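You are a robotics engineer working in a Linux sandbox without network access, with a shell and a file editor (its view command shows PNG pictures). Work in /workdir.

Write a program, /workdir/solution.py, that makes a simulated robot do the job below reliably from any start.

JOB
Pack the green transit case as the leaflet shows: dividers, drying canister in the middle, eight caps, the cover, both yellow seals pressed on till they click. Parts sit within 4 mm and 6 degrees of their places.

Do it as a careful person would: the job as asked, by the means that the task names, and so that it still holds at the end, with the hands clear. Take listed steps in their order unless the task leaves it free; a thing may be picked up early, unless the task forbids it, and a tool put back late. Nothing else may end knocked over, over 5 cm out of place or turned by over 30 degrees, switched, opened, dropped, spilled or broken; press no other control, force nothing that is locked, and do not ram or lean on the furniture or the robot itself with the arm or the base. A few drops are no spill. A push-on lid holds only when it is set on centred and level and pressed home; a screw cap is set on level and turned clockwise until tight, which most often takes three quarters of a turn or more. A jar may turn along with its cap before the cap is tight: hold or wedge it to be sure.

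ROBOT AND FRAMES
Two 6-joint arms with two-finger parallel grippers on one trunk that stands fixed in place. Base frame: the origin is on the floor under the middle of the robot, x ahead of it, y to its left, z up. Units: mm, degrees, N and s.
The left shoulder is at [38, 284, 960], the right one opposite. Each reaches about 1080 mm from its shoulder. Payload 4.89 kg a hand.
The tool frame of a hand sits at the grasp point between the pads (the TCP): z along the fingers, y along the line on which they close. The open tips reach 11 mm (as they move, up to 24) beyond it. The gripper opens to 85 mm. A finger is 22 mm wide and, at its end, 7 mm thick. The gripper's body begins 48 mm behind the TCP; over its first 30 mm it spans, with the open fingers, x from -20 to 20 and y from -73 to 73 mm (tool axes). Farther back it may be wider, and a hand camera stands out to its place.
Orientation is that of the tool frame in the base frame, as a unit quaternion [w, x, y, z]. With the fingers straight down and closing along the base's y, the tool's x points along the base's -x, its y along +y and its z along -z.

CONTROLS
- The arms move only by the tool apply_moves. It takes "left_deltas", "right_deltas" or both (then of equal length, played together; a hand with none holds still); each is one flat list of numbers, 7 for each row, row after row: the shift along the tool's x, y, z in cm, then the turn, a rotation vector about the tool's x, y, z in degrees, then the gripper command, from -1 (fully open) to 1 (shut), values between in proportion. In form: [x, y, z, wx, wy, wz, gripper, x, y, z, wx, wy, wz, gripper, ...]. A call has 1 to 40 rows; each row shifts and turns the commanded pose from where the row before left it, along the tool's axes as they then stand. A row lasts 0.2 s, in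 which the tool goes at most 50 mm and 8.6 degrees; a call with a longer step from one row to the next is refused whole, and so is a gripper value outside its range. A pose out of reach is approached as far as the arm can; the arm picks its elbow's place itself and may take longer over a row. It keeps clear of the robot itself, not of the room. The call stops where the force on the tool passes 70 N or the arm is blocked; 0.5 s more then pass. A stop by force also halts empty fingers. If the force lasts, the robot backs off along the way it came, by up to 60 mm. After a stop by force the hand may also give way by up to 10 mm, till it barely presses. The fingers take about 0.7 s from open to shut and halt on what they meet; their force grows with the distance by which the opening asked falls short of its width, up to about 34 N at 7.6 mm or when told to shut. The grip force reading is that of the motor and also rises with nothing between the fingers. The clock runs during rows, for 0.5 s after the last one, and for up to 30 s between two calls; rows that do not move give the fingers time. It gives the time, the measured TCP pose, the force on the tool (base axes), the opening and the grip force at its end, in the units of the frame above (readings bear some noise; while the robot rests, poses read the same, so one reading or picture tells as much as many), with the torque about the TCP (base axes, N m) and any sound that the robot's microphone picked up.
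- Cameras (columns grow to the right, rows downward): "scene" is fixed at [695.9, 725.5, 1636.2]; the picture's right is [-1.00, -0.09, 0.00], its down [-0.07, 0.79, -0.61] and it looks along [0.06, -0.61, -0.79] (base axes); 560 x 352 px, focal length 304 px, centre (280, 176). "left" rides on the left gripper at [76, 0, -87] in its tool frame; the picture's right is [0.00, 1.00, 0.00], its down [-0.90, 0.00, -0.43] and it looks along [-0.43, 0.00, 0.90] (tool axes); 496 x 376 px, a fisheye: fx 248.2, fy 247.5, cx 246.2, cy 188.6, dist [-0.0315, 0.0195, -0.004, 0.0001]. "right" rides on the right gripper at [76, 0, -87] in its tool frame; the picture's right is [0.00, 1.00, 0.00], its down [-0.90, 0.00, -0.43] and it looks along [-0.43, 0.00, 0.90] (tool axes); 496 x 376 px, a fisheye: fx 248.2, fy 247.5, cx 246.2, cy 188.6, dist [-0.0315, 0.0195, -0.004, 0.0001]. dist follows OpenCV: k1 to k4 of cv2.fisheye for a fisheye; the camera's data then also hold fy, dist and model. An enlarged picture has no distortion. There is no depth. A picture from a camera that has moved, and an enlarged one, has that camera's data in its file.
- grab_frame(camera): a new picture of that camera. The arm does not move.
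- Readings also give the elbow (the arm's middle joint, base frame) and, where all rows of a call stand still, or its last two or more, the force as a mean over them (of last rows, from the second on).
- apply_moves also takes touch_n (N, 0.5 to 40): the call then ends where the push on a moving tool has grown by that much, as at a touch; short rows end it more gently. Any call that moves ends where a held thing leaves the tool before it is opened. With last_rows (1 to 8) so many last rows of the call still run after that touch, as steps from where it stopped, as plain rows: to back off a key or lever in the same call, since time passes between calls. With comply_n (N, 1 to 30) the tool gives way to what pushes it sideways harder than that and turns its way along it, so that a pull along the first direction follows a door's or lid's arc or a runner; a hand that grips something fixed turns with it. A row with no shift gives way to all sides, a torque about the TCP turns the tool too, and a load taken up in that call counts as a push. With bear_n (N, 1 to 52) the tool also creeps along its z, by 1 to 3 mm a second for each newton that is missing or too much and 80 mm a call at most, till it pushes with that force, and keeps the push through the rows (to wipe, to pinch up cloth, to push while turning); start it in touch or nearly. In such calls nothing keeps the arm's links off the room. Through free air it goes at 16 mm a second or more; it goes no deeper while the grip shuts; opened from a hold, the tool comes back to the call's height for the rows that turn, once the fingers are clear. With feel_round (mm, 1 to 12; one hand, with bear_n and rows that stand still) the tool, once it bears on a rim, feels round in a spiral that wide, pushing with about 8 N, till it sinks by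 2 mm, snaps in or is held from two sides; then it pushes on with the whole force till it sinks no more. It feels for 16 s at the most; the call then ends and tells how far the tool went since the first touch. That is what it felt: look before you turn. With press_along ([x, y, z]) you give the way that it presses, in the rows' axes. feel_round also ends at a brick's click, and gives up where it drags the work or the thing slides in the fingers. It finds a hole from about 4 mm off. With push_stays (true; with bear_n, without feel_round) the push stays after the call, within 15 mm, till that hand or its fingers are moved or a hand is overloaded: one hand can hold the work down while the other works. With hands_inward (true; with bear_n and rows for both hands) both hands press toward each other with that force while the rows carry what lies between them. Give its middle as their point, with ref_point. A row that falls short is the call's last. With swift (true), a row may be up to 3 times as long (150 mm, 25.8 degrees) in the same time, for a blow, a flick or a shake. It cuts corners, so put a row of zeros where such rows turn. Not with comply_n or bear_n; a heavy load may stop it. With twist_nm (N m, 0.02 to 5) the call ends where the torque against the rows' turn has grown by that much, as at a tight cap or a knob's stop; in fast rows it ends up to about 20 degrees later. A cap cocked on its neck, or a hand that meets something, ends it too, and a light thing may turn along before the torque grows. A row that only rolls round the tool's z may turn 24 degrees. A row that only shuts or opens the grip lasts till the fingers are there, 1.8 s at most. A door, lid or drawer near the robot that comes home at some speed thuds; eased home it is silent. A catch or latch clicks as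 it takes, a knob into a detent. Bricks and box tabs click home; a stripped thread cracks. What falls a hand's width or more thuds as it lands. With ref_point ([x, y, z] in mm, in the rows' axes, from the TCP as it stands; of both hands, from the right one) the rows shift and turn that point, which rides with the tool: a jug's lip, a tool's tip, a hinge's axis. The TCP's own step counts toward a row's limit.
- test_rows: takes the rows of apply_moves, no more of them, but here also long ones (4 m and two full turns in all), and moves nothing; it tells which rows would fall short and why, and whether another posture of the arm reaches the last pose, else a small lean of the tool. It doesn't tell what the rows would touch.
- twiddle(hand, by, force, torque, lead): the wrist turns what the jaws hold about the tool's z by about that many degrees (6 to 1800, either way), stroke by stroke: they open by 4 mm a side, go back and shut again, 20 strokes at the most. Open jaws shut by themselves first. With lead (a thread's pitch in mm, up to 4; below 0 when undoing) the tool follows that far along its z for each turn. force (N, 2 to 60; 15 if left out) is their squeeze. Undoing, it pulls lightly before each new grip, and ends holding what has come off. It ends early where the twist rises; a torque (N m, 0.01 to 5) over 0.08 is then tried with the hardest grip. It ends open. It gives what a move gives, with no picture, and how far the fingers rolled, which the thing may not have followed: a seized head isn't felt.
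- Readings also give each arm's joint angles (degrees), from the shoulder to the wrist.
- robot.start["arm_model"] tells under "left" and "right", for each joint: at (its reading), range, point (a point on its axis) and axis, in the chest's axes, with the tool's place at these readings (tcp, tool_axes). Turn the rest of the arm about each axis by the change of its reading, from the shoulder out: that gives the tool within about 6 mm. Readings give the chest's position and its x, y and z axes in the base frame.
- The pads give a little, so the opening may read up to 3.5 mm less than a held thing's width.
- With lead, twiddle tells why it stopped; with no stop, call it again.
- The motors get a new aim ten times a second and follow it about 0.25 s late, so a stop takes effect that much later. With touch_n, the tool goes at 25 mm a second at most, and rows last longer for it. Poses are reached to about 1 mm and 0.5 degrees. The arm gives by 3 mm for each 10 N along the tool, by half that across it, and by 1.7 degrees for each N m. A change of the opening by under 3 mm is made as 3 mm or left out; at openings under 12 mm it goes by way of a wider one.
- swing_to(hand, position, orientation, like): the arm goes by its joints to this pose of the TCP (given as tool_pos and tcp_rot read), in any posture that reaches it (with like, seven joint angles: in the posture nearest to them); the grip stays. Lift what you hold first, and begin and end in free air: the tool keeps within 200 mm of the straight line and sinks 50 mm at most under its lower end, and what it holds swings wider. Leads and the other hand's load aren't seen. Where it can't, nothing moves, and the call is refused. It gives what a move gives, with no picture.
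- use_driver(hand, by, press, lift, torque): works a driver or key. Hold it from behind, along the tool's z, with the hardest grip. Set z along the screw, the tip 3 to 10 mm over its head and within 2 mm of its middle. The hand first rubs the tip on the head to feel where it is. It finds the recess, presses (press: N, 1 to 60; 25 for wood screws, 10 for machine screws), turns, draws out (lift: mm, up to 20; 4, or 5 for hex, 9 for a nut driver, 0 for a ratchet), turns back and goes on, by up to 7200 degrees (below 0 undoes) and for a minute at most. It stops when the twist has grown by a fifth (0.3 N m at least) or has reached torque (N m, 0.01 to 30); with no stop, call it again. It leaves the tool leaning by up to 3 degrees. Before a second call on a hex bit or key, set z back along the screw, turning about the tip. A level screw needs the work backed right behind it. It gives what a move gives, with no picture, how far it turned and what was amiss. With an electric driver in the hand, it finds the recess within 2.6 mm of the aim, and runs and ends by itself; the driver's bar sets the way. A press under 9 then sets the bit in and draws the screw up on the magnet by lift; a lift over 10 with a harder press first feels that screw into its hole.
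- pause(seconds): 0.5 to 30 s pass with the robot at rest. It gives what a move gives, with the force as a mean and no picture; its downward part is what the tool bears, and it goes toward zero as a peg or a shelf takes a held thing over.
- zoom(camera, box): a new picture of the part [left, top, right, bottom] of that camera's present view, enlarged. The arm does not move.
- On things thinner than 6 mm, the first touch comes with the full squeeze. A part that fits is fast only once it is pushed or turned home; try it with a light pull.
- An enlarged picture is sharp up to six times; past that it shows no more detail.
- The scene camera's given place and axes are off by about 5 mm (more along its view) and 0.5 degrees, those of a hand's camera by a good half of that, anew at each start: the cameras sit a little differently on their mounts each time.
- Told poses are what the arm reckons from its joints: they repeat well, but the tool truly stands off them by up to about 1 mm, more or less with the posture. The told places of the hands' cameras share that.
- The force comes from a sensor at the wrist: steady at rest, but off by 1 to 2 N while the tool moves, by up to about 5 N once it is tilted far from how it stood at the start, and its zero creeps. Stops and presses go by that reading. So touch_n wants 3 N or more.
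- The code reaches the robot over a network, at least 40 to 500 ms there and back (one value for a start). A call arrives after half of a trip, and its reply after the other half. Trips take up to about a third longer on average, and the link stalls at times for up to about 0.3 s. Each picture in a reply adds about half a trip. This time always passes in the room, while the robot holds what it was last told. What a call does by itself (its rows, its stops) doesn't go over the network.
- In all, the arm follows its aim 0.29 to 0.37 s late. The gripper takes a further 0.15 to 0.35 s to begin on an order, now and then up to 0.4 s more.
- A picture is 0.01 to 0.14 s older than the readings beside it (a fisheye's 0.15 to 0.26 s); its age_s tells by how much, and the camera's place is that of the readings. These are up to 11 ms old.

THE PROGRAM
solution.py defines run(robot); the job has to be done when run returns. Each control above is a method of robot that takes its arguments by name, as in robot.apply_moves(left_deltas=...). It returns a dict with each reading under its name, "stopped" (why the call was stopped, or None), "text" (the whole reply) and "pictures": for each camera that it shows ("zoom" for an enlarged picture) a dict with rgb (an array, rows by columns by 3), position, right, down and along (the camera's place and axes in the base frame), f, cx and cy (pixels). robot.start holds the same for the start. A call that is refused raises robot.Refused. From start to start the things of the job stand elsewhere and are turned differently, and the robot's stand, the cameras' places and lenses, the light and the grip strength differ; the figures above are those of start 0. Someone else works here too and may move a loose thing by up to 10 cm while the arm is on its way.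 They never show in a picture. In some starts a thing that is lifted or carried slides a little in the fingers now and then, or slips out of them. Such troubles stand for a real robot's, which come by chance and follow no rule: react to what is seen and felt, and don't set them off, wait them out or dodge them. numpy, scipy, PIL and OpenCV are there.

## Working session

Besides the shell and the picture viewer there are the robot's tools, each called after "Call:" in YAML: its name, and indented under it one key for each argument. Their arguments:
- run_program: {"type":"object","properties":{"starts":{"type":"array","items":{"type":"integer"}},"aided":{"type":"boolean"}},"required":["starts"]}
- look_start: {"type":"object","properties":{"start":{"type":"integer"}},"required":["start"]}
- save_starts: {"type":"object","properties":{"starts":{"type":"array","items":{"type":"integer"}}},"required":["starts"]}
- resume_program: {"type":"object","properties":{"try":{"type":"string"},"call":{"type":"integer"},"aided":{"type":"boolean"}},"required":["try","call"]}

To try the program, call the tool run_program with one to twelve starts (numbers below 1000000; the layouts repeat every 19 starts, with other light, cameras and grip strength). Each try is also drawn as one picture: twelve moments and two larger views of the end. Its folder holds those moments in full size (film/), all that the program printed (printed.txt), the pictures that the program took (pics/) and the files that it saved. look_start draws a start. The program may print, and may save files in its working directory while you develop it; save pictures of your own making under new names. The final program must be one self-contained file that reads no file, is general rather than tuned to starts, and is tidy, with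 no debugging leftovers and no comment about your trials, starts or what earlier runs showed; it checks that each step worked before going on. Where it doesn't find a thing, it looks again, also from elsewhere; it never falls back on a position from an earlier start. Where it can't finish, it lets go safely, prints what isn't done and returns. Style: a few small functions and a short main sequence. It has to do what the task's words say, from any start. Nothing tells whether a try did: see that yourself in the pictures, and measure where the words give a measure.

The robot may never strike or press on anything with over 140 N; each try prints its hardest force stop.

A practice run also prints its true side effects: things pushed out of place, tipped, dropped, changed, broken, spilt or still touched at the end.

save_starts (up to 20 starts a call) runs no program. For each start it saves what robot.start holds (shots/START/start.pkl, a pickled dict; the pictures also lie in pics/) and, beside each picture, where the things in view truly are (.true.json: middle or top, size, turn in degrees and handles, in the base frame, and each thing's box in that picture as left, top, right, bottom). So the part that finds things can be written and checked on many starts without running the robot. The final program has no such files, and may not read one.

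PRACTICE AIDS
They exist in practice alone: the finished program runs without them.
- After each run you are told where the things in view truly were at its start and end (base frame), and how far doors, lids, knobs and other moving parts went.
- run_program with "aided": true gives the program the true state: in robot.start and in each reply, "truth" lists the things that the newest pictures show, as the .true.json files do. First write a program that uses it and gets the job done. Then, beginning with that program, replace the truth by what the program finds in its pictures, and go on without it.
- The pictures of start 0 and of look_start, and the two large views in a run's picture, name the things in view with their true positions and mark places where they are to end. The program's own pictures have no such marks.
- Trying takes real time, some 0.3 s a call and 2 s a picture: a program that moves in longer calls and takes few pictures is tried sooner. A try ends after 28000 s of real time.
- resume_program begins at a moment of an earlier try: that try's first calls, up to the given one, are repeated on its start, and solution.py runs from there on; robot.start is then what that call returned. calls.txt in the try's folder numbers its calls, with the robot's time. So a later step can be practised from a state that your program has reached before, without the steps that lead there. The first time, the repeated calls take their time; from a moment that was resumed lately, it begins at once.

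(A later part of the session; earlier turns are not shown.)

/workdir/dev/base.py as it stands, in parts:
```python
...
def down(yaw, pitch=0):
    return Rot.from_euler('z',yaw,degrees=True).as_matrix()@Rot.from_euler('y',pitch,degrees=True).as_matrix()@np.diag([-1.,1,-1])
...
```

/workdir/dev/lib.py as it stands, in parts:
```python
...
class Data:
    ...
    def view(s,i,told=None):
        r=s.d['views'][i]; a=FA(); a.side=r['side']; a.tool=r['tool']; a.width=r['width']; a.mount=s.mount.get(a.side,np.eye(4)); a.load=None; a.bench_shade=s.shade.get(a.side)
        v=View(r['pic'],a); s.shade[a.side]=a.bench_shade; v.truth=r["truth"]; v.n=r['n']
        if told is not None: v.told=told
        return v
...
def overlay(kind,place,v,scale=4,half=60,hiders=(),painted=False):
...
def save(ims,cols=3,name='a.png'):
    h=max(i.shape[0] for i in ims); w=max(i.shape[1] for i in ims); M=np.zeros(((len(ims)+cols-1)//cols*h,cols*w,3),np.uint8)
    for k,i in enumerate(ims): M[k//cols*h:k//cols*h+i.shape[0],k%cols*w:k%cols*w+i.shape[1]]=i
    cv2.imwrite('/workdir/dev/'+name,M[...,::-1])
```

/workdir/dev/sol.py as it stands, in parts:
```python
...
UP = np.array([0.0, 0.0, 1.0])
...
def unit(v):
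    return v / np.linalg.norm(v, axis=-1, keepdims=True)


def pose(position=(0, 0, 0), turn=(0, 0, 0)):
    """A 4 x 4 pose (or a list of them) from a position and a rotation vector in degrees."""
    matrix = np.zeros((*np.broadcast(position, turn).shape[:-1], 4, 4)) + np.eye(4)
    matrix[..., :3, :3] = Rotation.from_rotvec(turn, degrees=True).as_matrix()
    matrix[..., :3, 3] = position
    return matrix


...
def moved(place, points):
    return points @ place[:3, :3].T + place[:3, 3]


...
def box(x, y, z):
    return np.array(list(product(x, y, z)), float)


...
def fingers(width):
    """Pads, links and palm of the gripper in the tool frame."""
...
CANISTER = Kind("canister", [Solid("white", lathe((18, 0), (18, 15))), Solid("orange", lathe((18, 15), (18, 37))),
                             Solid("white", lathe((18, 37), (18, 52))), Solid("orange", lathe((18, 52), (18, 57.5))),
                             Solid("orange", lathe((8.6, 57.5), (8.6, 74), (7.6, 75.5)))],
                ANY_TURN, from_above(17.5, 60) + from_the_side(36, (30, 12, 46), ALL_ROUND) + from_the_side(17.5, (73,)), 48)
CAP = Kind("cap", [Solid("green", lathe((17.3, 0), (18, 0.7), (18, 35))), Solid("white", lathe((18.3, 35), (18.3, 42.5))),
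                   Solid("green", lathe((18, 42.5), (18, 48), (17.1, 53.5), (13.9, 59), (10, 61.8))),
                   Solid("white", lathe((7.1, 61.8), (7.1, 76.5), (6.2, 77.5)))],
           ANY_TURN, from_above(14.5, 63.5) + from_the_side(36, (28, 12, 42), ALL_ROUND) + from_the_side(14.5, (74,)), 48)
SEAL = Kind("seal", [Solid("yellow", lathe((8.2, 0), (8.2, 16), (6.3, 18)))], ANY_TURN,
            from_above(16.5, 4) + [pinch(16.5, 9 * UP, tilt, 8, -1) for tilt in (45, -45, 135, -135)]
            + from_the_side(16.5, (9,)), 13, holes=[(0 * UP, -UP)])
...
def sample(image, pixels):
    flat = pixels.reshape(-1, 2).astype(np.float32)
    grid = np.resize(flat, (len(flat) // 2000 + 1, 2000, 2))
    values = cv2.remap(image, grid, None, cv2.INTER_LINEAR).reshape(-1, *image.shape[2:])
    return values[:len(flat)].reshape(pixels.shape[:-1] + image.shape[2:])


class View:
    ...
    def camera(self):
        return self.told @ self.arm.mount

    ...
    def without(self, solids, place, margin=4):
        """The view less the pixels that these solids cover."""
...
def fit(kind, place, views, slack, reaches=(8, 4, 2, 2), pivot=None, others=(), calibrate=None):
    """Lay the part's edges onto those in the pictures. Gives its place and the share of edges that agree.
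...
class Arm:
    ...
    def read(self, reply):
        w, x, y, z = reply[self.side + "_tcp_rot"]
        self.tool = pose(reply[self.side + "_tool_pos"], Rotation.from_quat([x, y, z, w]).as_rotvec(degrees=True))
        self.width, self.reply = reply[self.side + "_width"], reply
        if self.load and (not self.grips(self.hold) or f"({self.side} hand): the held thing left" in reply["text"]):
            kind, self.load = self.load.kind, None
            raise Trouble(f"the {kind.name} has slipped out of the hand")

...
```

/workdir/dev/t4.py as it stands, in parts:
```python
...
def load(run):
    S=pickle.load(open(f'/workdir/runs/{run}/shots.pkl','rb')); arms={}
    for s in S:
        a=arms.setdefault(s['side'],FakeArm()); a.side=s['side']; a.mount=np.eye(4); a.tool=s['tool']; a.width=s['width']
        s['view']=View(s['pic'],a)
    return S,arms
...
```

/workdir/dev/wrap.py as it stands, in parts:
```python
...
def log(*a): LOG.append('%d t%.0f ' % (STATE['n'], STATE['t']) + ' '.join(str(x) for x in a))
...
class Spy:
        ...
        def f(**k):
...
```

```bash
cd /workdir/dev && cat > t43.py <<'EOF'
import sys,glob,pickle,numpy as np
np.set_printoptions(precision=1,suppress=True,linewidth=200)
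ALL=[]
for d in sorted(x for p in sys.argv[1:] for x in glob.glob('/workdir/runs/%s_*'%p)):
    D=pickle.load(open(d+'/data.pkl','rb')); V=D['views']
    yaws=[np.degrees(np.arctan2(f['end'][1,0],f['end'][0,0])) for f in D['fits'] if f['kind']=='CASE' and len(f['views'])==2]
    hist={}
    for v in V:
        T=v['truth']; c=[t for t in T if t['name']=='transit case']
        if not c: continue
        c=c[0]; yaw=c['yaw']+((np.median(yaws)-c['yaw']+45)%90-45); a=np.radians(yaw); R=np.array([[np.cos(a),-np.sin(a)],[np.sin(a),np.cos(a)]])
        for t in T:
            if t['name'] in('white-banded cap','drying canister'):
                p=(np.array(t['centre'])[:2]-c['centre'][:2])@R
                if abs(p).max()<60 and t['centre'][2]<860:
                    cell=tuple(np.round(p/45).astype(int)); e=R@(p-np.round(p/45)*45)
                    hist.setdefault(cell,[]).append((v['n'],v['side'],v['width'],t['centre'][2],e,t['tilt'],v['tool']))
    print(d[-12:])
    for cell,h in hist.items():
        held=[x for x in h if x[3]>800 and x[2]<20]; down=[x for x in h if x[3]<790]
        if held and down:
            tool=held[-1][6]
            ALL.append((held[-1][4],down[0][4],down[-1][4],tool))
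            if np.linalg.norm(down[-1][4])>2.3: print('  ',cell,held[-1][1],'along',tool[:3,2].round(2),'held',held[-1][4],'tilt',held[-1][5],'first',down[0][4],'last',down[-1][4])
H,F,L=(np.array([a[i] for a in ALL]) for i in range(3))
print(len(H),'held mean',H.mean(0),'sd',H.std(0),'first',F.mean(0),F.std(0),'last',L.mean(0),L.std(0),'moved',(F-H).mean(0),(F-H).std(0))
E=np.array([[(a[1]-a[0])@a[3][:2,i]/np.linalg.norm(a[3][:2,i]) for i in (0,1)] for a in ALL]); print('tool axes',E.mean(0),E.std(0))
print(np.sort(np.linalg.norm(L,axis=1))[::-1][:30])
EOF
python3 t43.py 023
```

```text
023_start100
023_start101
   (np.int64(-1), np.int64(0)) left along [-0.  0. -1.] held [2. 0.] tilt 1 first [3. 0.] last [3. 0.]
   (np.int64(-1), np.int64(1)) right along [ 0.2  0.1 -1. ] held [ 1. -0.] tilt 2 first [-2.  2.] last [-2.  2.]
023_start102
023_start103
   (np.int64(0), np.int64(-1)) right along [ 0.4  0.2 -0.9] held [-0.1  1.5] tilt 0 first [1.9 1.5] last [1.9 1.5]
023_start104
   (np.int64(-1), np.int64(0)) right along [-0. -0. -1.] held [1.3 0. ] tilt 2 first [-1.7 -2. ] last [-1.7 -2. ]
   (np.int64(0), np.int64(-1)) right along [ 0.5  0.1 -0.9] held [1.  1.3] tilt 1 first [3.  0.3] last [3.  0.3]
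023_start105
   (np.int64(0), np.int64(-1)) right along [-0. -0. -1.] held [-0.  0.] tilt 0 first [-3.  1.] last [-3.  1.]
023_start106
023_start107
   (np.int64(-1), np.int64(0)) left along [-0.  0. -1.] held [ 0.3 -0.9] tilt 1 first [ 2.3 -1.9] last [ 2.3 -1.9]
023_start108
023_start109
   (np.int64(0), np.int64(-1)) right along [-0. -0. -1.] held [ 1.1 -0.4] tilt 2 first [-1.9 -1.4] last [-1.9 -1.4]
023_start110
   (np.int64(0), np.int64(1)) right along [ 0.1  0.  -1. ] held [0.5 0.5] tilt 1 first [-3.5 -1.5] last [-3.5 -1.5]
   (np.int64(-1), np.int64(0)) right along [ 0.2  0.1 -1. ] held [-0.5 -0.5] tilt 1 first [-2.5 -0.5] last [-2.5 -0.5]
023_start111
108 held mean [0.6 0.2] sd [0.7 0.7] first [ 0.1 -0.2] [1.2 0.9] last [ 0.1 -0.2] [1.2 0.9] moved [-0.5 -0.5] [1.3 1.1]
tool axes [ 0.6 -0.3] [1.3 1.1]
[3.8 3.2 3.  3.  3.  2.8 2.6 2.5 2.5 2.3 2.3 2.3 2.3 2.2 2.2 2.2 2.2 2.2 2.2 2.2 2.2 2.  2.  2.  2.  1.9 1.8 1.7 1.7 1.6]
```

```bash
cd /workdir/dev && sed -i "s/print('  ',cell,held\[-1\]\[1\]/print('  ',held[-1][0],down[0][0],held[-1][1]/" t43.py && python3 t43.py 023 018; cat ../runs/023_start110/calls.txt | sed -n 140,150p | cut -c1-600
```

```text
/018_start35
/018_start36
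/018_start37
/018_start38
/018_start39
/018_start40
   143 150 right along [-0. -0. -1.] held [1.4 1.5] tilt 2 first [-2.6  0.5] last [-2.6  0.5]
   238 245 right along [ 0.3  0.1 -1. ] held [0.5 1.4] tilt 0 first [ 2.5 -1.6] last [ 2.5 -1.6]
/018_start41
   143 150 right along [-0. -0. -1.] held [-0.3  1.3] tilt 2 first [-1.3  2.3] last [-1.3  2.3]
   200 207 right along [ 0.3  0.1 -1. ] held [0.2 1.5] tilt 1 first [1.2 2.5] last [1.2 2.5]
/018_start42
/018_start43
   223 230 right along [ 0.1  0.1 -1. ] held [ 0.3 -1.2] tilt 3 first [ 2.3 -0.2] last [ 2.3 -0.2]
/018_start44
/018_start52
/018_start53
023_start100
023_start101
   170 177 left along [-0.  0. -1.] held [2. 0.] tilt 1 first [3. 0.] last [3. 0.]
   189 196 right along [ 0.2  0.1 -1. ] held [ 1. -0.] tilt 2 first [-2.  2.] last [-2.  2.]
023_start102
023_start103
   201 208 right along [ 0.4  0.2 -0.9] held [-0.1  1.5] tilt 0 first [1.9 1.5] last [1.9 1.5]
023_start104
   206 213 right along [-0. -0. -1.] held [1.3 0. ] tilt 2 first [-1.7 -2. ] last [-1.7 -2. ]
   244 251 right along [ 0.5  0.1 -0.9] held [1.  1.3] tilt 1 first [3.  0.3] last [3.  0.3]
023_start105
   200 207 right along [-0. -0. -1.] held [-0.  0.] tilt 0 first [-3.  1.] last [-3.  1.]
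023_start106
023_start107
   162 169 left along [-0.  0. -1.] held [ 0.3 -0.9] tilt 1 first [ 2.3 -1.9] last [ 2.3 -1.9]
023_start108
023_start109
   200 207 right along [-0. -0. -1.] held [ 1.1 -0.4] tilt 2 first [-1.9 -1.4] last [-1.9 -1.4]
023_start110
   200 207 right along [ 0.1  0.  -1. ] held [0.5 0.5] tilt 1 first [-3.5 -1.5] last [-3.5 -1.5]
   257 264 right along [ 0.2  0.1 -1. ] held [-0.5 -0.5] tilt 1 first [-2.5 -0.5] last [-2.5 -0.5]
023_start111
207 held mean [0.6 0.2] sd [0.7 0.7] first [ 0.2 -0.2] [1.1 0.9] last [ 0.2 -0.2] [1.1 0.9] moved [-0.4 -0.3] [1.3 1. ]
tool axes [ 0.5 -0.3] [1.3 1. ]
[3.8 3.2 3.  3.  3.  3.  2.8 2.8 2.7 2.6 2.6 2.5 2.5 2.3 2.3 2.3 2.3 2.3 2.3 2.2 2.2 2.2 2.2 2.2 2.2 2.2 2.2 2.2 2.2 2.2]
140 358.6 s grab_frame
141 358.9 s grab_frame
142 360.9 s apply_moves
143 361.0 s grab_frame
144 361.3 s grab_frame
145 368.6 s apply_moves
146 370.0 s apply_moves
147 372.0 s apply_moves
148 379.3 s apply_moves
149 381.9 s apply_moves
150 382.1 s grab_frame
```

```bash
cd /workdir/dev && awk '$1>=197 && $1<=204' ../runs/023_start110/log.txt | cut -c1-250; echo; awk '$1>=200 && $1<=204' ../runs/023_start105/log.txt | cut -c1-250; cat > ../solution.py <<'EOF'
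import numpy as np
from scipy.spatial.transform import Rotation
def run(robot):
    side='right'
    r=robot.start; p=np.array(r[side+'_tool_pos'])
    w,x,y,z=r[side+'_tcp_rot']; R=Rotation.from_quat([x,y,z,w]).as_matrix()
    def tell(tag,r):
        g=robot.grab_frame(camera='left')
        caps=[t for t in g['truth'] if 'cap' in t['name']]
        t=min(caps,key=lambda t:np.linalg.norm(np.array(t['centre'])-(p+40*R[:,2])))
        print(tag,t['centre'],t['tilt'],t['yaw'],r[side+'_tool_pos'],r[side+'_contact_force'],r[side+'_width'])
    tell('down',r)
    tell('wait',robot.pause(seconds=2))
    g=1-27.5/42.5
    tell('open',robot.apply_moves(right_deltas=[0]*6+[g]))
    tell('wait',robot.pause(seconds=2))
    for d in (0.5,1,3):
        tell('up',robot.apply_moves(right_deltas=[*(d*R[2]),0,0,0,g]))
EOF
```

```text
198 t479   fit#179 case [73] q0.93 d [ 0.2 -0.1  0.   0.   0.   0.1] yaw104.8 err [-1.3  0.   0. ] yaw 105.0 tilt 0
198 t479   fit#180 case [74] q0.81 d [ 0.1 -0.2 -2.   0.4  0.1 -0.1] yaw104.6 err [-1.1  0.1  0. ] yaw 105.0 tilt 0
198 t479   fit#181 cap [73, 74] q0.62 d [ 0.8  0.3  0.5 -0.1 -1.1 -0. ] yaw14.5 err [-1.1 -0.1  0.7] yaw -50.0 tilt 0
198 t479   fit#182 case [73, 74] q0.89 d [ 0.1 -0.1  0.   0.   0.   0.1] yaw104.8 err [-1.3  0.   0. ] yaw 105.0 tilt 0
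201 t482   fit#183 case [75] q0.95 d [-0.1  0.2  0.   0.   0.  -0.1] yaw104.7 err [-1.5 -0.1  0. ] yaw 105.0 tilt 0
201 t482   fit#184 case [76] q0.85 d [ 0.4 -0.1 -1.1  0.3 -0.2 -0.2] yaw104.6 err [-1.2  0.3  0. ] yaw 105.0 tilt 0
201 t482   fit#185 cap [75, 76] q0.62 d [ 1.1 -0.1 -0.9 -0.2 -1.1  0. ] yaw15.1 err [-0.6 -0.  -0.2] yaw -50.0 tilt 1
201 t482   fit#186 case [75, 76] q0.92 d [-0.1  0.2  0.   0.   0.  -0.1] yaw104.7 err [-1.5 -0.1  0. ] yaw 105.0 tilt 0
202 t489     r {'touch_n': 4} [848.1 -42.  835.7] F [-0.3  0.4 -1. ] M [-0.09, -0.06, 0.04] w 14.7 stopped in row 29 (right hand): the force on the tool changed by as mu 
202 t489   LOWER gap 0.5
203 t490   grip 27.5 w 27.9 F [-0.5  0.5  0.8]
204 t493 PLAN cap [ 888.8 -267.9  746.     0.     0.     0.1] right tilt 22 w 14.5 roll -112 2 to [936.  -18.7 746. ] cost 4.4

201 t451   fit#183 case [75] q0.96 d [ 0.1 -0.4  0.   0.   0.   0. ] yaw90.0 err [-0.3  1.1  0. ] yaw -90.0 tilt 0
201 t451   fit#184 case [76] q0.91 d [ 0.2 -1.  -1.2  0.3  0.3  0. ] yaw90.0 err [0.5 1.4 0. ] yaw -90.0 tilt 0
201 t451   fit#185 cap [75, 76] q0.70 d [ 1.1 -0.3 -0.2 -0.2 -0.8 -0. ] yaw14.8 err [-0.   0.8  0.8] yaw -163.0 tilt 0
201 t451   fit#186 case [75, 76] q0.94 d [ 0.1 -0.4  0.   0.   0.   0. ] yaw90.0 err [-0.3  1.1  0. ] yaw -90.0 tilt 0
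202 t458     r {'touch_n': 4} [741.  -29.2 833.6] F [-0.2  0.  -1.1] M [0.01, -0.06, 0.01] w 14.8 stopped in row 29 (right hand): the force on the tool changed by as mu 
202 t458   LOWER gap 1.2
203 t460   grip 27.5 w 27.2 F [-0.6 -0.1  0.8]
204 t462 PLAN cap [ 930.5 -272.4  740.     0.     0.    -0.1] right tilt 8 w 14.5 roll 1 3 to [829.7 -28.9 746. ] cost 1.0
```

Call:
resume_program:
  try: "023_start110"
  call: 202
  aided: true

```text
start 110: the program ran to its end; ended at 500 s after 13 calls; force stops 0; side effects: none; picture: runs/024_start110/film.png
truly, at the start (base frame, mm): transit case middle [894.0, -30.0, 775.0], turned 105.0 degrees; brown divider middle [707.0, 175.0, 767.0], turned -90.0 degrees; brown divider middle [752.0, 175.0, 767.0], turned -90.0 degrees; white divider middle [797.0, 175.0, 767.0], turned -90.0 degrees; white divider middle [842.0, 175.0, 767.0], turned -90.0 degrees; white-banded cap middle [758.0, -75.0, 779.0], turned 134.0 degrees; white-banded cap middle [702.0, 41.0, 779.0], turned 173.0 degrees; white-banded cap middle [678.0, -26.0, 779.0], turned -50.0 degrees; white-banded cap middle [731.0, -440.0, 779.0], turned 8.0 degrees; white-banded cap middle [825.0, -207.0, 785.0], turned -89.0 degrees; white-banded cap middle [989.0, -437.0, 779.0], turned 140.0 degrees; white-banded cap middle [1016.0, -286.0, 779.0], turned 154.0 degrees; white-banded cap middle [890.0, -268.0, 785.0], turned -89.0 degrees; drying canister middle [760.0, -352.0, 778.0], turned 30.0 degrees; transit case cover middle [894.0, 381.0, 770.0], turned -159.0 degrees; yellow seal middle [922.0, -398.0, 749.0], turned 175.0 degrees
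truly, at the end (base frame, mm): transit case middle [894.0, -30.0, 775.0], turned 105.0 degrees; brown divider middle [915.0, -25.0, 769.0], turned -76.0 degrees; brown divider middle [872.0, -36.0, 769.0], turned -76.0 degrees; white divider middle [898.0, -53.0, 769.0], turned 15.0 degrees; white divider middle [888.0, -8.0, 769.0], turned 15.0 degrees; white-banded cap middle [837.0, 3.0, 785.0], turned 132.0 degrees; white-banded cap middle [925.0, 25.0, 785.0], turned 172.0 degrees; white-banded cap middle [847.0, -43.0, 785.0], turned -50.0 degrees; white-banded cap middle [731.0, -440.0, 779.0], turned 8.0 degrees; white-banded cap middle [881.0, 12.0, 785.0], turned -74.0 degrees; white-banded cap middle [989.0, -437.0, 779.0], turned 140.0 degrees; white-banded cap middle [1016.0, -286.0, 779.0], turned 154.0 degrees; white-banded cap middle [890.0, -268.0, 785.0], turned -89.0 degrees; drying canister middle [894.0, -31.0, 784.0], turned -28.0 degrees; transit case cover middle [894.0, 381.0, 770.0], turned -159.0 degrees; yellow seal middle [922.0, -398.0, 749.0], turned 175.0 degrees
down [849.0, -42.0, 786.0] 3 -50.0 [848.3, -41.9, 835.7] [-0.3, 0.4, -1.0] 14.7
wait [850.0, -42.0, 786.0] 2 -50.0 [848.4, -41.8, 835.6] [-0.1, 0.4, 0.2] 14.7
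open [847.0, -43.0, 785.0] 0 -50.0 [848.4, -41.9, 835.7] [-0.3, 0.4, 1.1] 27.9
wait [847.0, -43.0, 785.0] 0 -50.0 [848.4, -41.9, 835.6] [0.0, 0.6, 1.0] 27.9
up [847.0, -43.0, 785.0] 0 -50.0 [848.3, -42.0, 840.9] [-0.3, 0.3, 0.3] 27.9
up [847.0, -43.0, 785.0] 0 -50.0 [848.2, -42.0, 850.4] [-0.2, 0.1, 0.0] 27.9
up [847.0, -43.0, 785.0] 0 -50.0 [848.2, -42.2, 880.6] [-0.4, 0.2, 0.2] 27.9
```

```bash
cd /workdir/dev && cat lib.py && cat > t44.py <<'EOF'
import sys,glob,pickle,numpy as np
from collections import Counter
np.set_printoptions(precision=1,suppress=True,linewidth=200)
NAME=dict(CAP='white-banded cap',CANISTER='drying canister',SEAL='yellow seal'); MID=dict(CAP=38.75,CANISTER=37.75,SEAL=9)
rows=[]
for d in sorted(x for p in sys.argv[1:] for x in glob.glob('/workdir/runs/%s_*'%p)):
    D=pickle.load(open(d+'/data.pkl','rb')); V=D['views']; last=-99; k=0
    for i,f in enumerate(D['fits']):
        if f['kind'] in NAME and len(f['views'])==2:
            k=k+1 if f['n']-last<6 else 0; last=f['n']
            v=V[f['views'][0][0]]; c=f['end'][:3,3]+MID[f['kind']]*f['end'][:3,2]
            L=[t for t in v['truth']+V[f['views'][1][0]]['truth'] if t['name']==NAME[f['kind']]]
            if not L: continue
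            t=min(L,key=lambda t:np.linalg.norm(t['centre']-c))
            pads=f['pivot']; ang=lambda T:np.degrees(np.arcsin(T[:3,2]@np.cross(pads[:3,1],[0,0,1])))
            rows.append((f['kind'],k,t['tilt'],ang(f['start']),ang(f['end']),f['q'],d[-12:],i))
for kind in NAME:
  for k in (0,1):
    R=[r for r in rows if r[0]==kind and r[1]==k]
    print(kind,k,len(R),'truth tilt',sorted(Counter(r[2] for r in R).items()))
    for tt in sorted(set(r[2] for r in R)):
        e=np.array([r[4] for r in R if r[2]==tt]); print('     truth',tt,'n',len(e),'fit mean %.1f sd %.1f'%(e.mean(),e.std()), np.sort(e) if len(e)<15 else (np.sort(e)[:4],np.sort(e)[-4:]))
EOF
python3 t44.py 018 023
```

```text
import warnings; warnings.simplefilter('ignore')
import pickle,sys,time
exec(open('/workdir/dev/p1.py').read()+open('/workdir/dev/p2.py').read())
np.set_printoptions(precision=2,suppress=True,linewidth=200)
NAME={CASE:'transit case',COVER:'transit case cover',BROWN:'brown divider',WHITE:'white divider',CAP:'white-banded cap',CANISTER:'drying canister',SEAL:'yellow seal'}
def show(T): return np.r_[T[:3,3],Rotation.from_matrix(T[:3,:3]).as_euler('xyz',degrees=True)]
class FA: pass
COL={'bench':(90,130,200),'green':(40,130,40),'white':(255,255,255),'black':(0,0,0),'orange':(255,60,0),'yellow':(255,255,0)}
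def paint(v): return (sum(v.colours[c][...,None]*np.array(COL[c]) for c in COL)*(0.5+0.5*v.clear[...,None])).astype(np.uint8)
class Data:
    def __init__(s,run):
        s.d=pickle.load(open(f'/workdir/runs/{run}/data.pkl','rb')); s.fits=s.d['fits']; s.mount={}; s.shade={}
        for f in s.fits:
            for i,t,m in f['views']: s.mount[s.d['views'][i]['side']]=m
    def view(s,i,told=None):
        r=s.d['views'][i]; a=FA(); a.side=r['side']; a.tool=r['tool']; a.width=r['width']; a.mount=s.mount.get(a.side,np.eye(4)); a.load=None; a.bench_shade=s.shade.get(a.side)
        v=View(r['pic'],a); s.shade[a.side]=a.bench_shade; v.truth=r["truth"]; v.n=r['n']
        if told is not None: v.told=told
        return v
    def draw(s,k,scale=4,half=60,place=None):
        f=s.fits[k]; kind=globals()[f['kind']]; place=f['end'] if place is None else place
        return [overlay(kind,place,s.view(i,t),scale,half,[Thing(globals()[n],p) for n,p in f['hiders']]) for i,t,m in f['views']]
def overlay(kind,place,v,scale=4,half=60,hiders=(),painted=False):
    c=v.pixels(moved(place,kind.middle)).round().astype(int); o=c-half
    src=paint(v) if painted else v.lens['rgb']
    im=cv2.warpAffine(src,np.array([[scale,0,-o[0]*scale],[0,scale,-o[1]*scale]],float),(2*half*scale,2*half*scale),flags=cv2.INTER_CUBIC)
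    im=np.clip(255*(im/255.)**0.7,0,255).astype(np.uint8)
    e=outline(kind,place,v,2,hiders)
    for r in e:
        p=v.pixels(moved(place,r[:3])); ok=r[7]>0 and abs((p-r[3:5])@r[5:7])<1.2
        cv2.circle(im,tuple(((p-o)*scale).round().astype(int).tolist()),1,(0,255,0) if ok else (255,0,0),-1)
    return im
def save(ims,cols=3,name='a.png'):
    h=max(i.shape[0] for i in ims); w=max(i.shape[1] for i in ims); M=np.zeros(((len(ims)+cols-1)//cols*h,cols*w,3),np.uint8)
    for k,i in enumerate(ims): M[k//cols*h:k//cols*h+i.shape[0],k%cols*w:k%cols*w+i.shape[1]]=i
    cv2.imwrite('/workdir/dev/'+name,M[...,::-1])
CAP 0 184 truth tilt [(0, 131), (1, 51), (2, 1), (3, 1)]
     truth 0 n 131 fit mean -0.5 sd 0.8 (array([-2.9, -2.7, -2.5, -2.4]), array([0.8, 0.9, 1. , 1. ]))
     truth 1 n 51 fit mean -0.7 sd 0.8 (array([-2.4, -2.3, -2.3, -2.2]), array([0.4, 0.6, 0.6, 1.1]))
     truth 2 n 1 fit mean 2.0 sd 0.0 [2.]
     truth 3 n 1 fit mean -2.2 sd 0.0 [-2.2]
CAP 1 184 truth tilt [(0, 62), (1, 96), (2, 22), (3, 4)]
     truth 0 n 62 fit mean -0.1 sd 0.8 (array([-2.1, -1.9, -1.7, -1.4]), array([0.9, 0.9, 1.2, 1.2]))
     truth 1 n 96 fit mean 0.0 sd 1.0 (array([-3.3, -2.4, -2.1, -1.8]), array([1.6, 1.8, 1.9, 1.9]))
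     truth 2 n 22 fit mean 0.8 sd 1.0 (array([-1.6, -0.6, -0.4, -0.4]), array([1.6, 2.1, 2.1, 2.4]))
     truth 3 n 4 fit mean 1.1 sd 0.9 [0.  0.8 0.9 2.5]
CANISTER 0 23 truth tilt [(0, 19), (1, 4)]
     truth 0 n 19 fit mean -0.4 sd 0.4 (array([-1.2, -1.1, -1. , -0.8]), array([0.1, 0.1, 0.1, 0.1]))
     truth 1 n 4 fit mean -0.3 sd 0.3 [-0.7 -0.4  0.   0.1]
CANISTER 1 23 truth tilt [(0, 12), (1, 11)]
     truth 0 n 12 fit mean 0.1 sd 0.3 [-0.4 -0.3 -0.2 -0.1 -0.   0.1  0.2  0.2  0.2  0.3  0.4  0.5]
     truth 1 n 11 fit mean 0.1 sd 0.3 [-0.4 -0.4 -0.2  0.   0.1  0.2  0.2  0.3  0.3  0.5  0.6]
SEAL 0 45 truth tilt [(0, 38), (1, 6), (2, 1)]
     truth 0 n 38 fit mean 1.8 sd 0.8 (array([-0.3,  0.1,  0.1,  0.6]), array([2.9, 3. , 3.1, 3.3]))
     truth 1 n 6 fit mean 1.8 sd 1.0 [-0.   1.1  2.   2.3  2.5  3.1]
     truth 2 n 1 fit mean 1.7 sd 0.0 [1.7]
SEAL 1 45 truth tilt [(0, 18), (1, 6), (2, 14), (3, 7)]
     truth 0 n 18 fit mean 1.4 sd 1.0 (array([-0.9,  0. ,  0.4,  0.5]), array([2.1, 2.1, 2.8, 2.8]))
     truth 1 n 6 fit mean 1.1 sd 0.4 [0.7 0.7 1.  1.1 1.3 1.8]
     truth 2 n 14 fit mean 1.6 sd 0.7 [0.4 0.6 0.7 1.  1.1 1.5 1.7 1.8 2.1 2.2 2.2 2.4 2.5 2.6]
     truth 3 n 7 fit mean 1.6 sd 0.7 [0.8 0.9 1.  1.5 1.9 2.5 2.6]
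```

```bash
cd /workdir/dev && export OMP_NUM_THREADS=1 && cat > t45.py <<'EOF'
exec(open('/workdir/dev/lib.py').read())
import glob
from collections import defaultdict
E=defaultdict(list)
for d in sorted(x for p in sys.argv[1:] for x in glob.glob('/workdir/runs/%s_*'%p)):
    D=Data(d.split('/')[-1]); last=-99
    for i in range(6): D.view(i)
    for i,f in enumerate(D.fits):
        if f['kind'] in ('CAP','CANISTER','SEAL') and len(f['views'])==2:
            first=f['n']-last>=6; last=f['n']; kind=globals()[f['kind']]
            if not first: continue
            vs=[D.view(j,t) for j,t,m in f['views']]; vs[1]=vs[1].without(fingers(vs[0].arm.width),vs[0].arm.tool,1)
            T=vs[0].truth+vs[1].truth; c=moved(f['end'],kind.middle)
            L=[t for t in T if t['name']==NAME[kind]]; C=[t for t in T if t['name']=='transit case']
            if not L or not C: continue
            t=min(L,key=lambda t:np.linalg.norm(t['centre']-c))
            if t['tilt']>0: continue
            ce=D.fits[i+1]['end'][:2,3]-C[0]['centre'][:2]
            x=unit(np.cross(f['pivot'][:3,1],UP))[:2]; y=np.array([-x[1],x[0]])
            for name,sl in (('free',(3,.4,3,.5,4,.5)),('fixed',(3,.4,3,0,0,0)),('z',(.1,.1,3,0,0,0)),('soft',(3,.4,3,.1,.15,.1)),('none',None)):
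                p,q=fit(kind,f['start'],vs,sl,pivot=f['pivot']) if sl else (f['start'],0)
                e=p[:2,3]-t['centre'][:2]-ce
                E[f['kind'],name].append((e@x,e@y,q))
for k,v in sorted(E.items()):
    v=np.array(v); print(k,len(v),'mean',v.mean(0),'sd',v.std(0),'worst',np.sort(np.hypot(v[:,0],v[:,1]))[-4:])
EOF
timeout 560 python3 t45.py 018 023
```

```text
('CANISTER', 'fixed') 19 mean [-0.74 -0.19  0.76] sd [0.62 0.58 0.05] worst [1.49 1.53 1.8  1.84]
('CANISTER', 'free') 19 mean [-0.47 -0.16  0.77] sd [0.5  0.61 0.05] worst [1.14 1.17 1.33 1.92]
('CANISTER', 'none') 19 mean [-0.08 -0.29  0.  ] sd [0.79 0.83 0.  ] worst [1.52 1.58 1.64 2.27]
('CANISTER', 'soft') 19 mean [-0.71 -0.18  0.76] sd [0.6  0.59 0.05] worst [1.44 1.48 1.76 1.83]
('CANISTER', 'z') 19 mean [-0.03 -0.29  0.71] sd [1.14 0.76 0.11] worst [1.46 1.59 2.03 3.86]
('CAP', 'fixed') 131 mean [-0.64 -0.02  0.69] sd [0.62 0.56 0.05] worst [2.12 2.23 2.26 2.36]
('CAP', 'free') 131 mean [-0.25  0.07  0.7 ] sd [0.76 0.58 0.04] worst [1.99 2.06 2.07 2.1 ]
('CAP', 'none') 131 mean [-0.34 -0.1   0.  ] sd [0.69 0.72 0.  ] worst [2.11 2.25 2.33 2.39]
('CAP', 'soft') 131 mean [-0.63 -0.01  0.69] sd [0.61 0.56 0.05] worst [2.09 2.2  2.24 2.32]
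('CAP', 'z') 131 mean [-0.46 -0.1   0.67] sd [0.68 0.68 0.07] worst [2.13 2.16 2.2  2.32]
('SEAL', 'fixed') 38 mean [-24.37   9.5    0.77] sd [173.39  29.59   0.08] worst [461.45 461.63 464.91 465.09]
('SEAL', 'free') 38 mean [-24.55   9.51   0.8 ] sd [173.46  29.59   0.07] worst [461.78 461.92 465.1  465.11]
('SEAL', 'none') 38 mean [-24.87   9.51   0.  ] sd [173.36  29.55   0.  ] worst [462.04 462.1  464.05 464.85]
('SEAL', 'soft') 38 mean [-24.37   9.51   0.77] sd [173.39  29.59   0.08] worst [461.44 461.61 464.9  465.08]
('SEAL', 'z') 38 mean [-24.92   9.51   0.7 ] sd [173.37  29.55   0.1 ] worst [461.99 462.04 464.23 464.82]
```

```bash
cd /workdir/dev && export OMP_NUM_THREADS=1 && cat > t46.py <<'EOF'
exec(open('/workdir/dev/lib.py').read())
import glob
rows=[]
for d in sorted(x for p in sys.argv[1:] for x in glob.glob('/workdir/runs/%s_*'%p)):
    D=Data(d.split('/')[-1]); V=D.d['views']
    for i in range(6): D.view(i)
    F=[(i,f) for i,f in enumerate(D.fits) if f['kind']=='CAP' and len(f['views'])==2]
    for (i0,f0),(i1,f1) in zip(F,F[1:]):
        if not 0<f1['n']-f0['n']<6: continue
        case=D.fits[i1+1]['end']; cell=np.round(moved(np.linalg.inv(case),f1['end'][:3,3])[:2]/45)*45
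        x=unit(np.cross(f1['pivot'][:3,1],UP)); y=np.cross(UP,x)
        fin=None
        for v in V:
            if v['n']>f1['n']+2:
                C=[t for t in v['truth'] if t['name']=='transit case']
                if C:
                    tgt=np.array(C[0]['centre'])+case[:3,:3]@np.r_[cell,10]
                    L=[t for t in v['truth'] if t['name']==NAME[CAP] and np.linalg.norm(t['centre']-tgt)<8]
                    if L: fin=L[0]['centre']-tgt; ce=case[:3,3]-C[0]['centre']; break
        if fin is None: continue
        ang=lambda T:np.degrees(np.arcsin(T[:3,2]@x))
        # chain with fixed tilt
        def views(f):
            vs=[D.view(j,t) for j,t,m in f['views']]; vs[1]=vs[1].without(fingers(vs[0].arm.width),vs[0].arm.tool,1); return vs
        p,q=fit(CAP,f0['start'],views(f0),(3,.4,3,0,0,0),pivot=f0['pivot'])
        p=f1['pivot']@np.linalg.inv(f0['pivot'])@p
        p,q=fit(CAP,p,views(f1),(3,.4,3,0,0,0),pivot=f1['pivot'])
        diff=p[:3,3]-f1['end'][:3,3]
        rows.append((fin@x,fin@y,ang(f0['end'])-ang(f0['start']),ang(f1['end'])-ang(f1['start']),diff@x,diff@y,ce@x,ce@y))
R=np.array(rows); np.save('r46.npy',R)
print(len(R),R.mean(0),R.std(0)); print(np.corrcoef(R.T)[:2])
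print(R[np.argsort(-np.hypot(R[:,0],R[:,1]))[:20]])
N=R[:,:2]-R[:,4:6]; print('with fixed',N.mean(0),N.std(0),np.sort(np.hypot(*N.T))[-10:])
EOF
timeout 560 python3 t46.py 018 023
```

```text
184 [ 0.15 -0.26 -0.56  0.16 -0.32 -0.11 -0.3   0.21] [1.19 0.88 0.81 0.96 0.78 0.28 0.62 0.89]
[[ 1.   -0.03  0.31  0.37  0.58 -0.03  0.1   0.02]
 [-0.03  1.    0.05  0.09  0.13  0.48  0.05 -0.07]]
[[-3.77 -0.64 -1.12 -1.09 -1.84  0.16 -1.5   0.3 ]
 [ 3.27  0.93 -0.8   1.34  0.27  0.34  0.52  1.01]
 [-2.63  1.76 -0.6  -0.82 -1.06  0.32  0.02  1.13]
 [ 2.91 -1.04 -0.5   1.12  0.43  0.13  0.63 -0.66]
 [ 2.13 -2.11 -0.09 -0.33 -0.33 -0.26 -0.16 -1.27]
 [ 2.92 -0.64 -0.79  0.53 -0.16 -0.02  0.09  1.26]
 [-1.41  2.38 -2.41  1.29 -0.83  0.36 -0.29  1.03]
 [ 1.64  2.2   0.1   1.29  1.19  0.12 -0.62  0.43]
 [-1.1  -2.45 -0.73  0.63 -0.1  -0.37 -0.6   1.36]
 [-2.25 -1.39 -2.34  0.18 -1.63 -0.56  0.63  1.34]
 [-0.26  2.61 -1.62  1.36 -0.19  0.18 -1.07  0.52]
 [-2.39  1.05 -2.5   0.69 -1.41  0.43  0.   -0.43]
 [-2.57  0.17  0.16 -1.22 -0.86  0.3  -1.34 -0.08]
 [ 2.37  0.45 -1.81 -0.16 -1.55 -0.03 -0.3   0.21]
 [-2.23 -0.8  -1.73 -0.46 -1.59 -0.61 -0.25  0.22]
 [ 2.12 -0.97 -1.    1.55  0.35 -0.4  -0.52  0.64]
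 [ 1.74 -1.52 -0.51 -0.31 -0.58 -0.46 -0.85  1.11]
 [-1.78  1.44 -2.07 -0.13 -1.64  0.21  0.4   0.74]
 [ 2.21 -0.55 -0.95  1.75  0.57 -0.48  1.3  -0.05]
 [-2.06 -0.94 -0.95 -0.78 -1.22 -0.05  0.72  0.23]]
with fixed [ 0.48 -0.15] [0.97 0.78] [2.27 2.31 2.41 2.43 2.55 2.75 3.05 3.09 3.14 3.95]
```

```bash
cd /workdir/dev && export OMP_NUM_THREADS=1 && grep -l "SEARCH seal" ../runs/0{1,2}*/log.txt | tr '\n' ' '; cat > t47.py <<'EOF'
exec(open('/workdir/dev/lib.py').read())
import glob,re
def openness(kind,place,views):
    out=[]
    for (point, normal), view in product(kind.holes, views):
        pixels = view.pixels(moved(place, point + box((0, -6, 6), (0,), (0,))))
        hole, *sides = np.log(sample(view.rgb, pixels) + 0.01)
        facing = max(unit(view.camera()[:3, 3] - place[:3, 3]) @ place[:3, :3] @ unit(normal), 0)
        out.append((facing,sample(view.clear, pixels).min(),np.linalg.norm(hole - np.mean(sides, axis=0)),hole.mean()-np.mean(sides),hole.mean()))
    return np.array(out)
ims=[]
for d in sorted(x for p in sys.argv[1:] for x in glob.glob('/workdir/runs/%s*'%p)):
    L=[l for l in open(d+'/log.txt')]
    for a,l in enumerate(L):
        m=re.match(r'(\d+) t\d+ SEARCH found \[(.*?)\]',l)
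        if m and 'SEARCH seal' in [x for x in L[:a] if ' truth ' in x][-1]:
            D=Data(d.split('/')[-1]); [D.view(i) for i in range(6)]
            f=[f for f in D.fits if f['kind']=='SEAL' and f['n']==int(m[1])][-1]
            vs=[D.view(j,t) for j,t,_ in f['views']]
            v=np.array(m[2].split(),float); p=pose(v[:3],Rotation.from_euler('xyz',v[3:],degrees=True).as_rotvec(degrees=True))
            T=[(t['centre'],t['tilt']) for w in vs for t in w.truth if t['name']=='yellow seal' and np.linalg.norm(t['centre']-moved(p,SEAL.middle))<15]
            print(d[-12:],m[1],v,T[:1])
            for q in (p,p@pose(2*SEAL.middle,(180,0,0))):
                o=openness(SEAL,q,vs); o=o[o[:,0]>0.1]
                print('   up%.1f'%q[2,2],'facing',o[:,0],'contrast',o[:,2],'dark',o[:,3])
            ims+=[overlay(SEAL,p,w,6,16) for w in vs[:7]]+[np.zeros((5,5,3),np.uint8)]*(7-len(vs))
save(ims[:42],7)
EOF
timeout 560 python3 t47.py 018 019 02
```

```text
../runs/016_start13/log.txt ../runs/016_start15/log.txt ../runs/016_start23/log.txt ../runs/017_start13/log.txt ../runs/017_start15/log.txt ../runs/017_start2/log.txt ../runs/017_start23/log.txt ../runs/018_start38/log.txt ../runs/023_start100/log.txt ../runs/023_start111/log.txt /018_start38 411 [ 768.1 -113.1  798.     1.2    0.8   97.6] []
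   up1.0 facing [] contrast [] dark []
   up-1.0 facing [0.89 0.82 0.9  0.98 0.63 0.56 0.73] contrast [0.03 0.1  0.04 0.08 0.14 0.17 0.1 ] dark [-0.   -0.04  0.01  0.04 -0.01 -0.06 -0.  ]
023_start100 359 [ 684.4  -45.1  758.5 -180.    -1.4    1.5] []
   up-1.0 facing [0.91 0.83 0.92 0.99 0.79 0.68 0.84] contrast [0.11 0.4  0.16 0.06 0.39 0.53 0.38] dark [-0.02 -0.11 -0.02  0.03 -0.1  -0.12 -0.11]
   up1.0 facing [] contrast [] dark []
023_start100 388 [684.8 -44.9 740.9   1.5  -2.1  -6.1] []
   up1.0 facing [] contrast [] dark []
   up-1.0 facing [0.92 0.85 0.93 0.99 0.79 0.69 0.86] contrast [0.14 0.38 0.17 0.04 0.4  0.55 0.27] dark [-0.03 -0.11 -0.04  0.02 -0.1  -0.13 -0.08]
023_start111 359 [ 807.4 -393.4  740.9    0.8   -2.2  -11.6] [([807.0, -393.0, 749.0], 0)]
   up1.0 facing [] contrast [] dark []
   up-1.0 facing [0.93 0.85 0.93 0.99 0.8  0.7  0.86] contrast [0.05 0.27 0.14 0.06 0.16 0.4  0.17] dark [-0.01 -0.05 -0.01  0.03 -0.03 -0.08 -0.04]Traceback (most recent call last):
  File "/workdir/dev/t47.py", line 13, in <module>
    L=[l for l in open(d+'/log.txt')]
                  ~~~~^^^^^^^^^^^^^^
FileNotFoundError: [Errno 2] No such file or directory: '/workdir/runs/024_start110/log.txt'
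```

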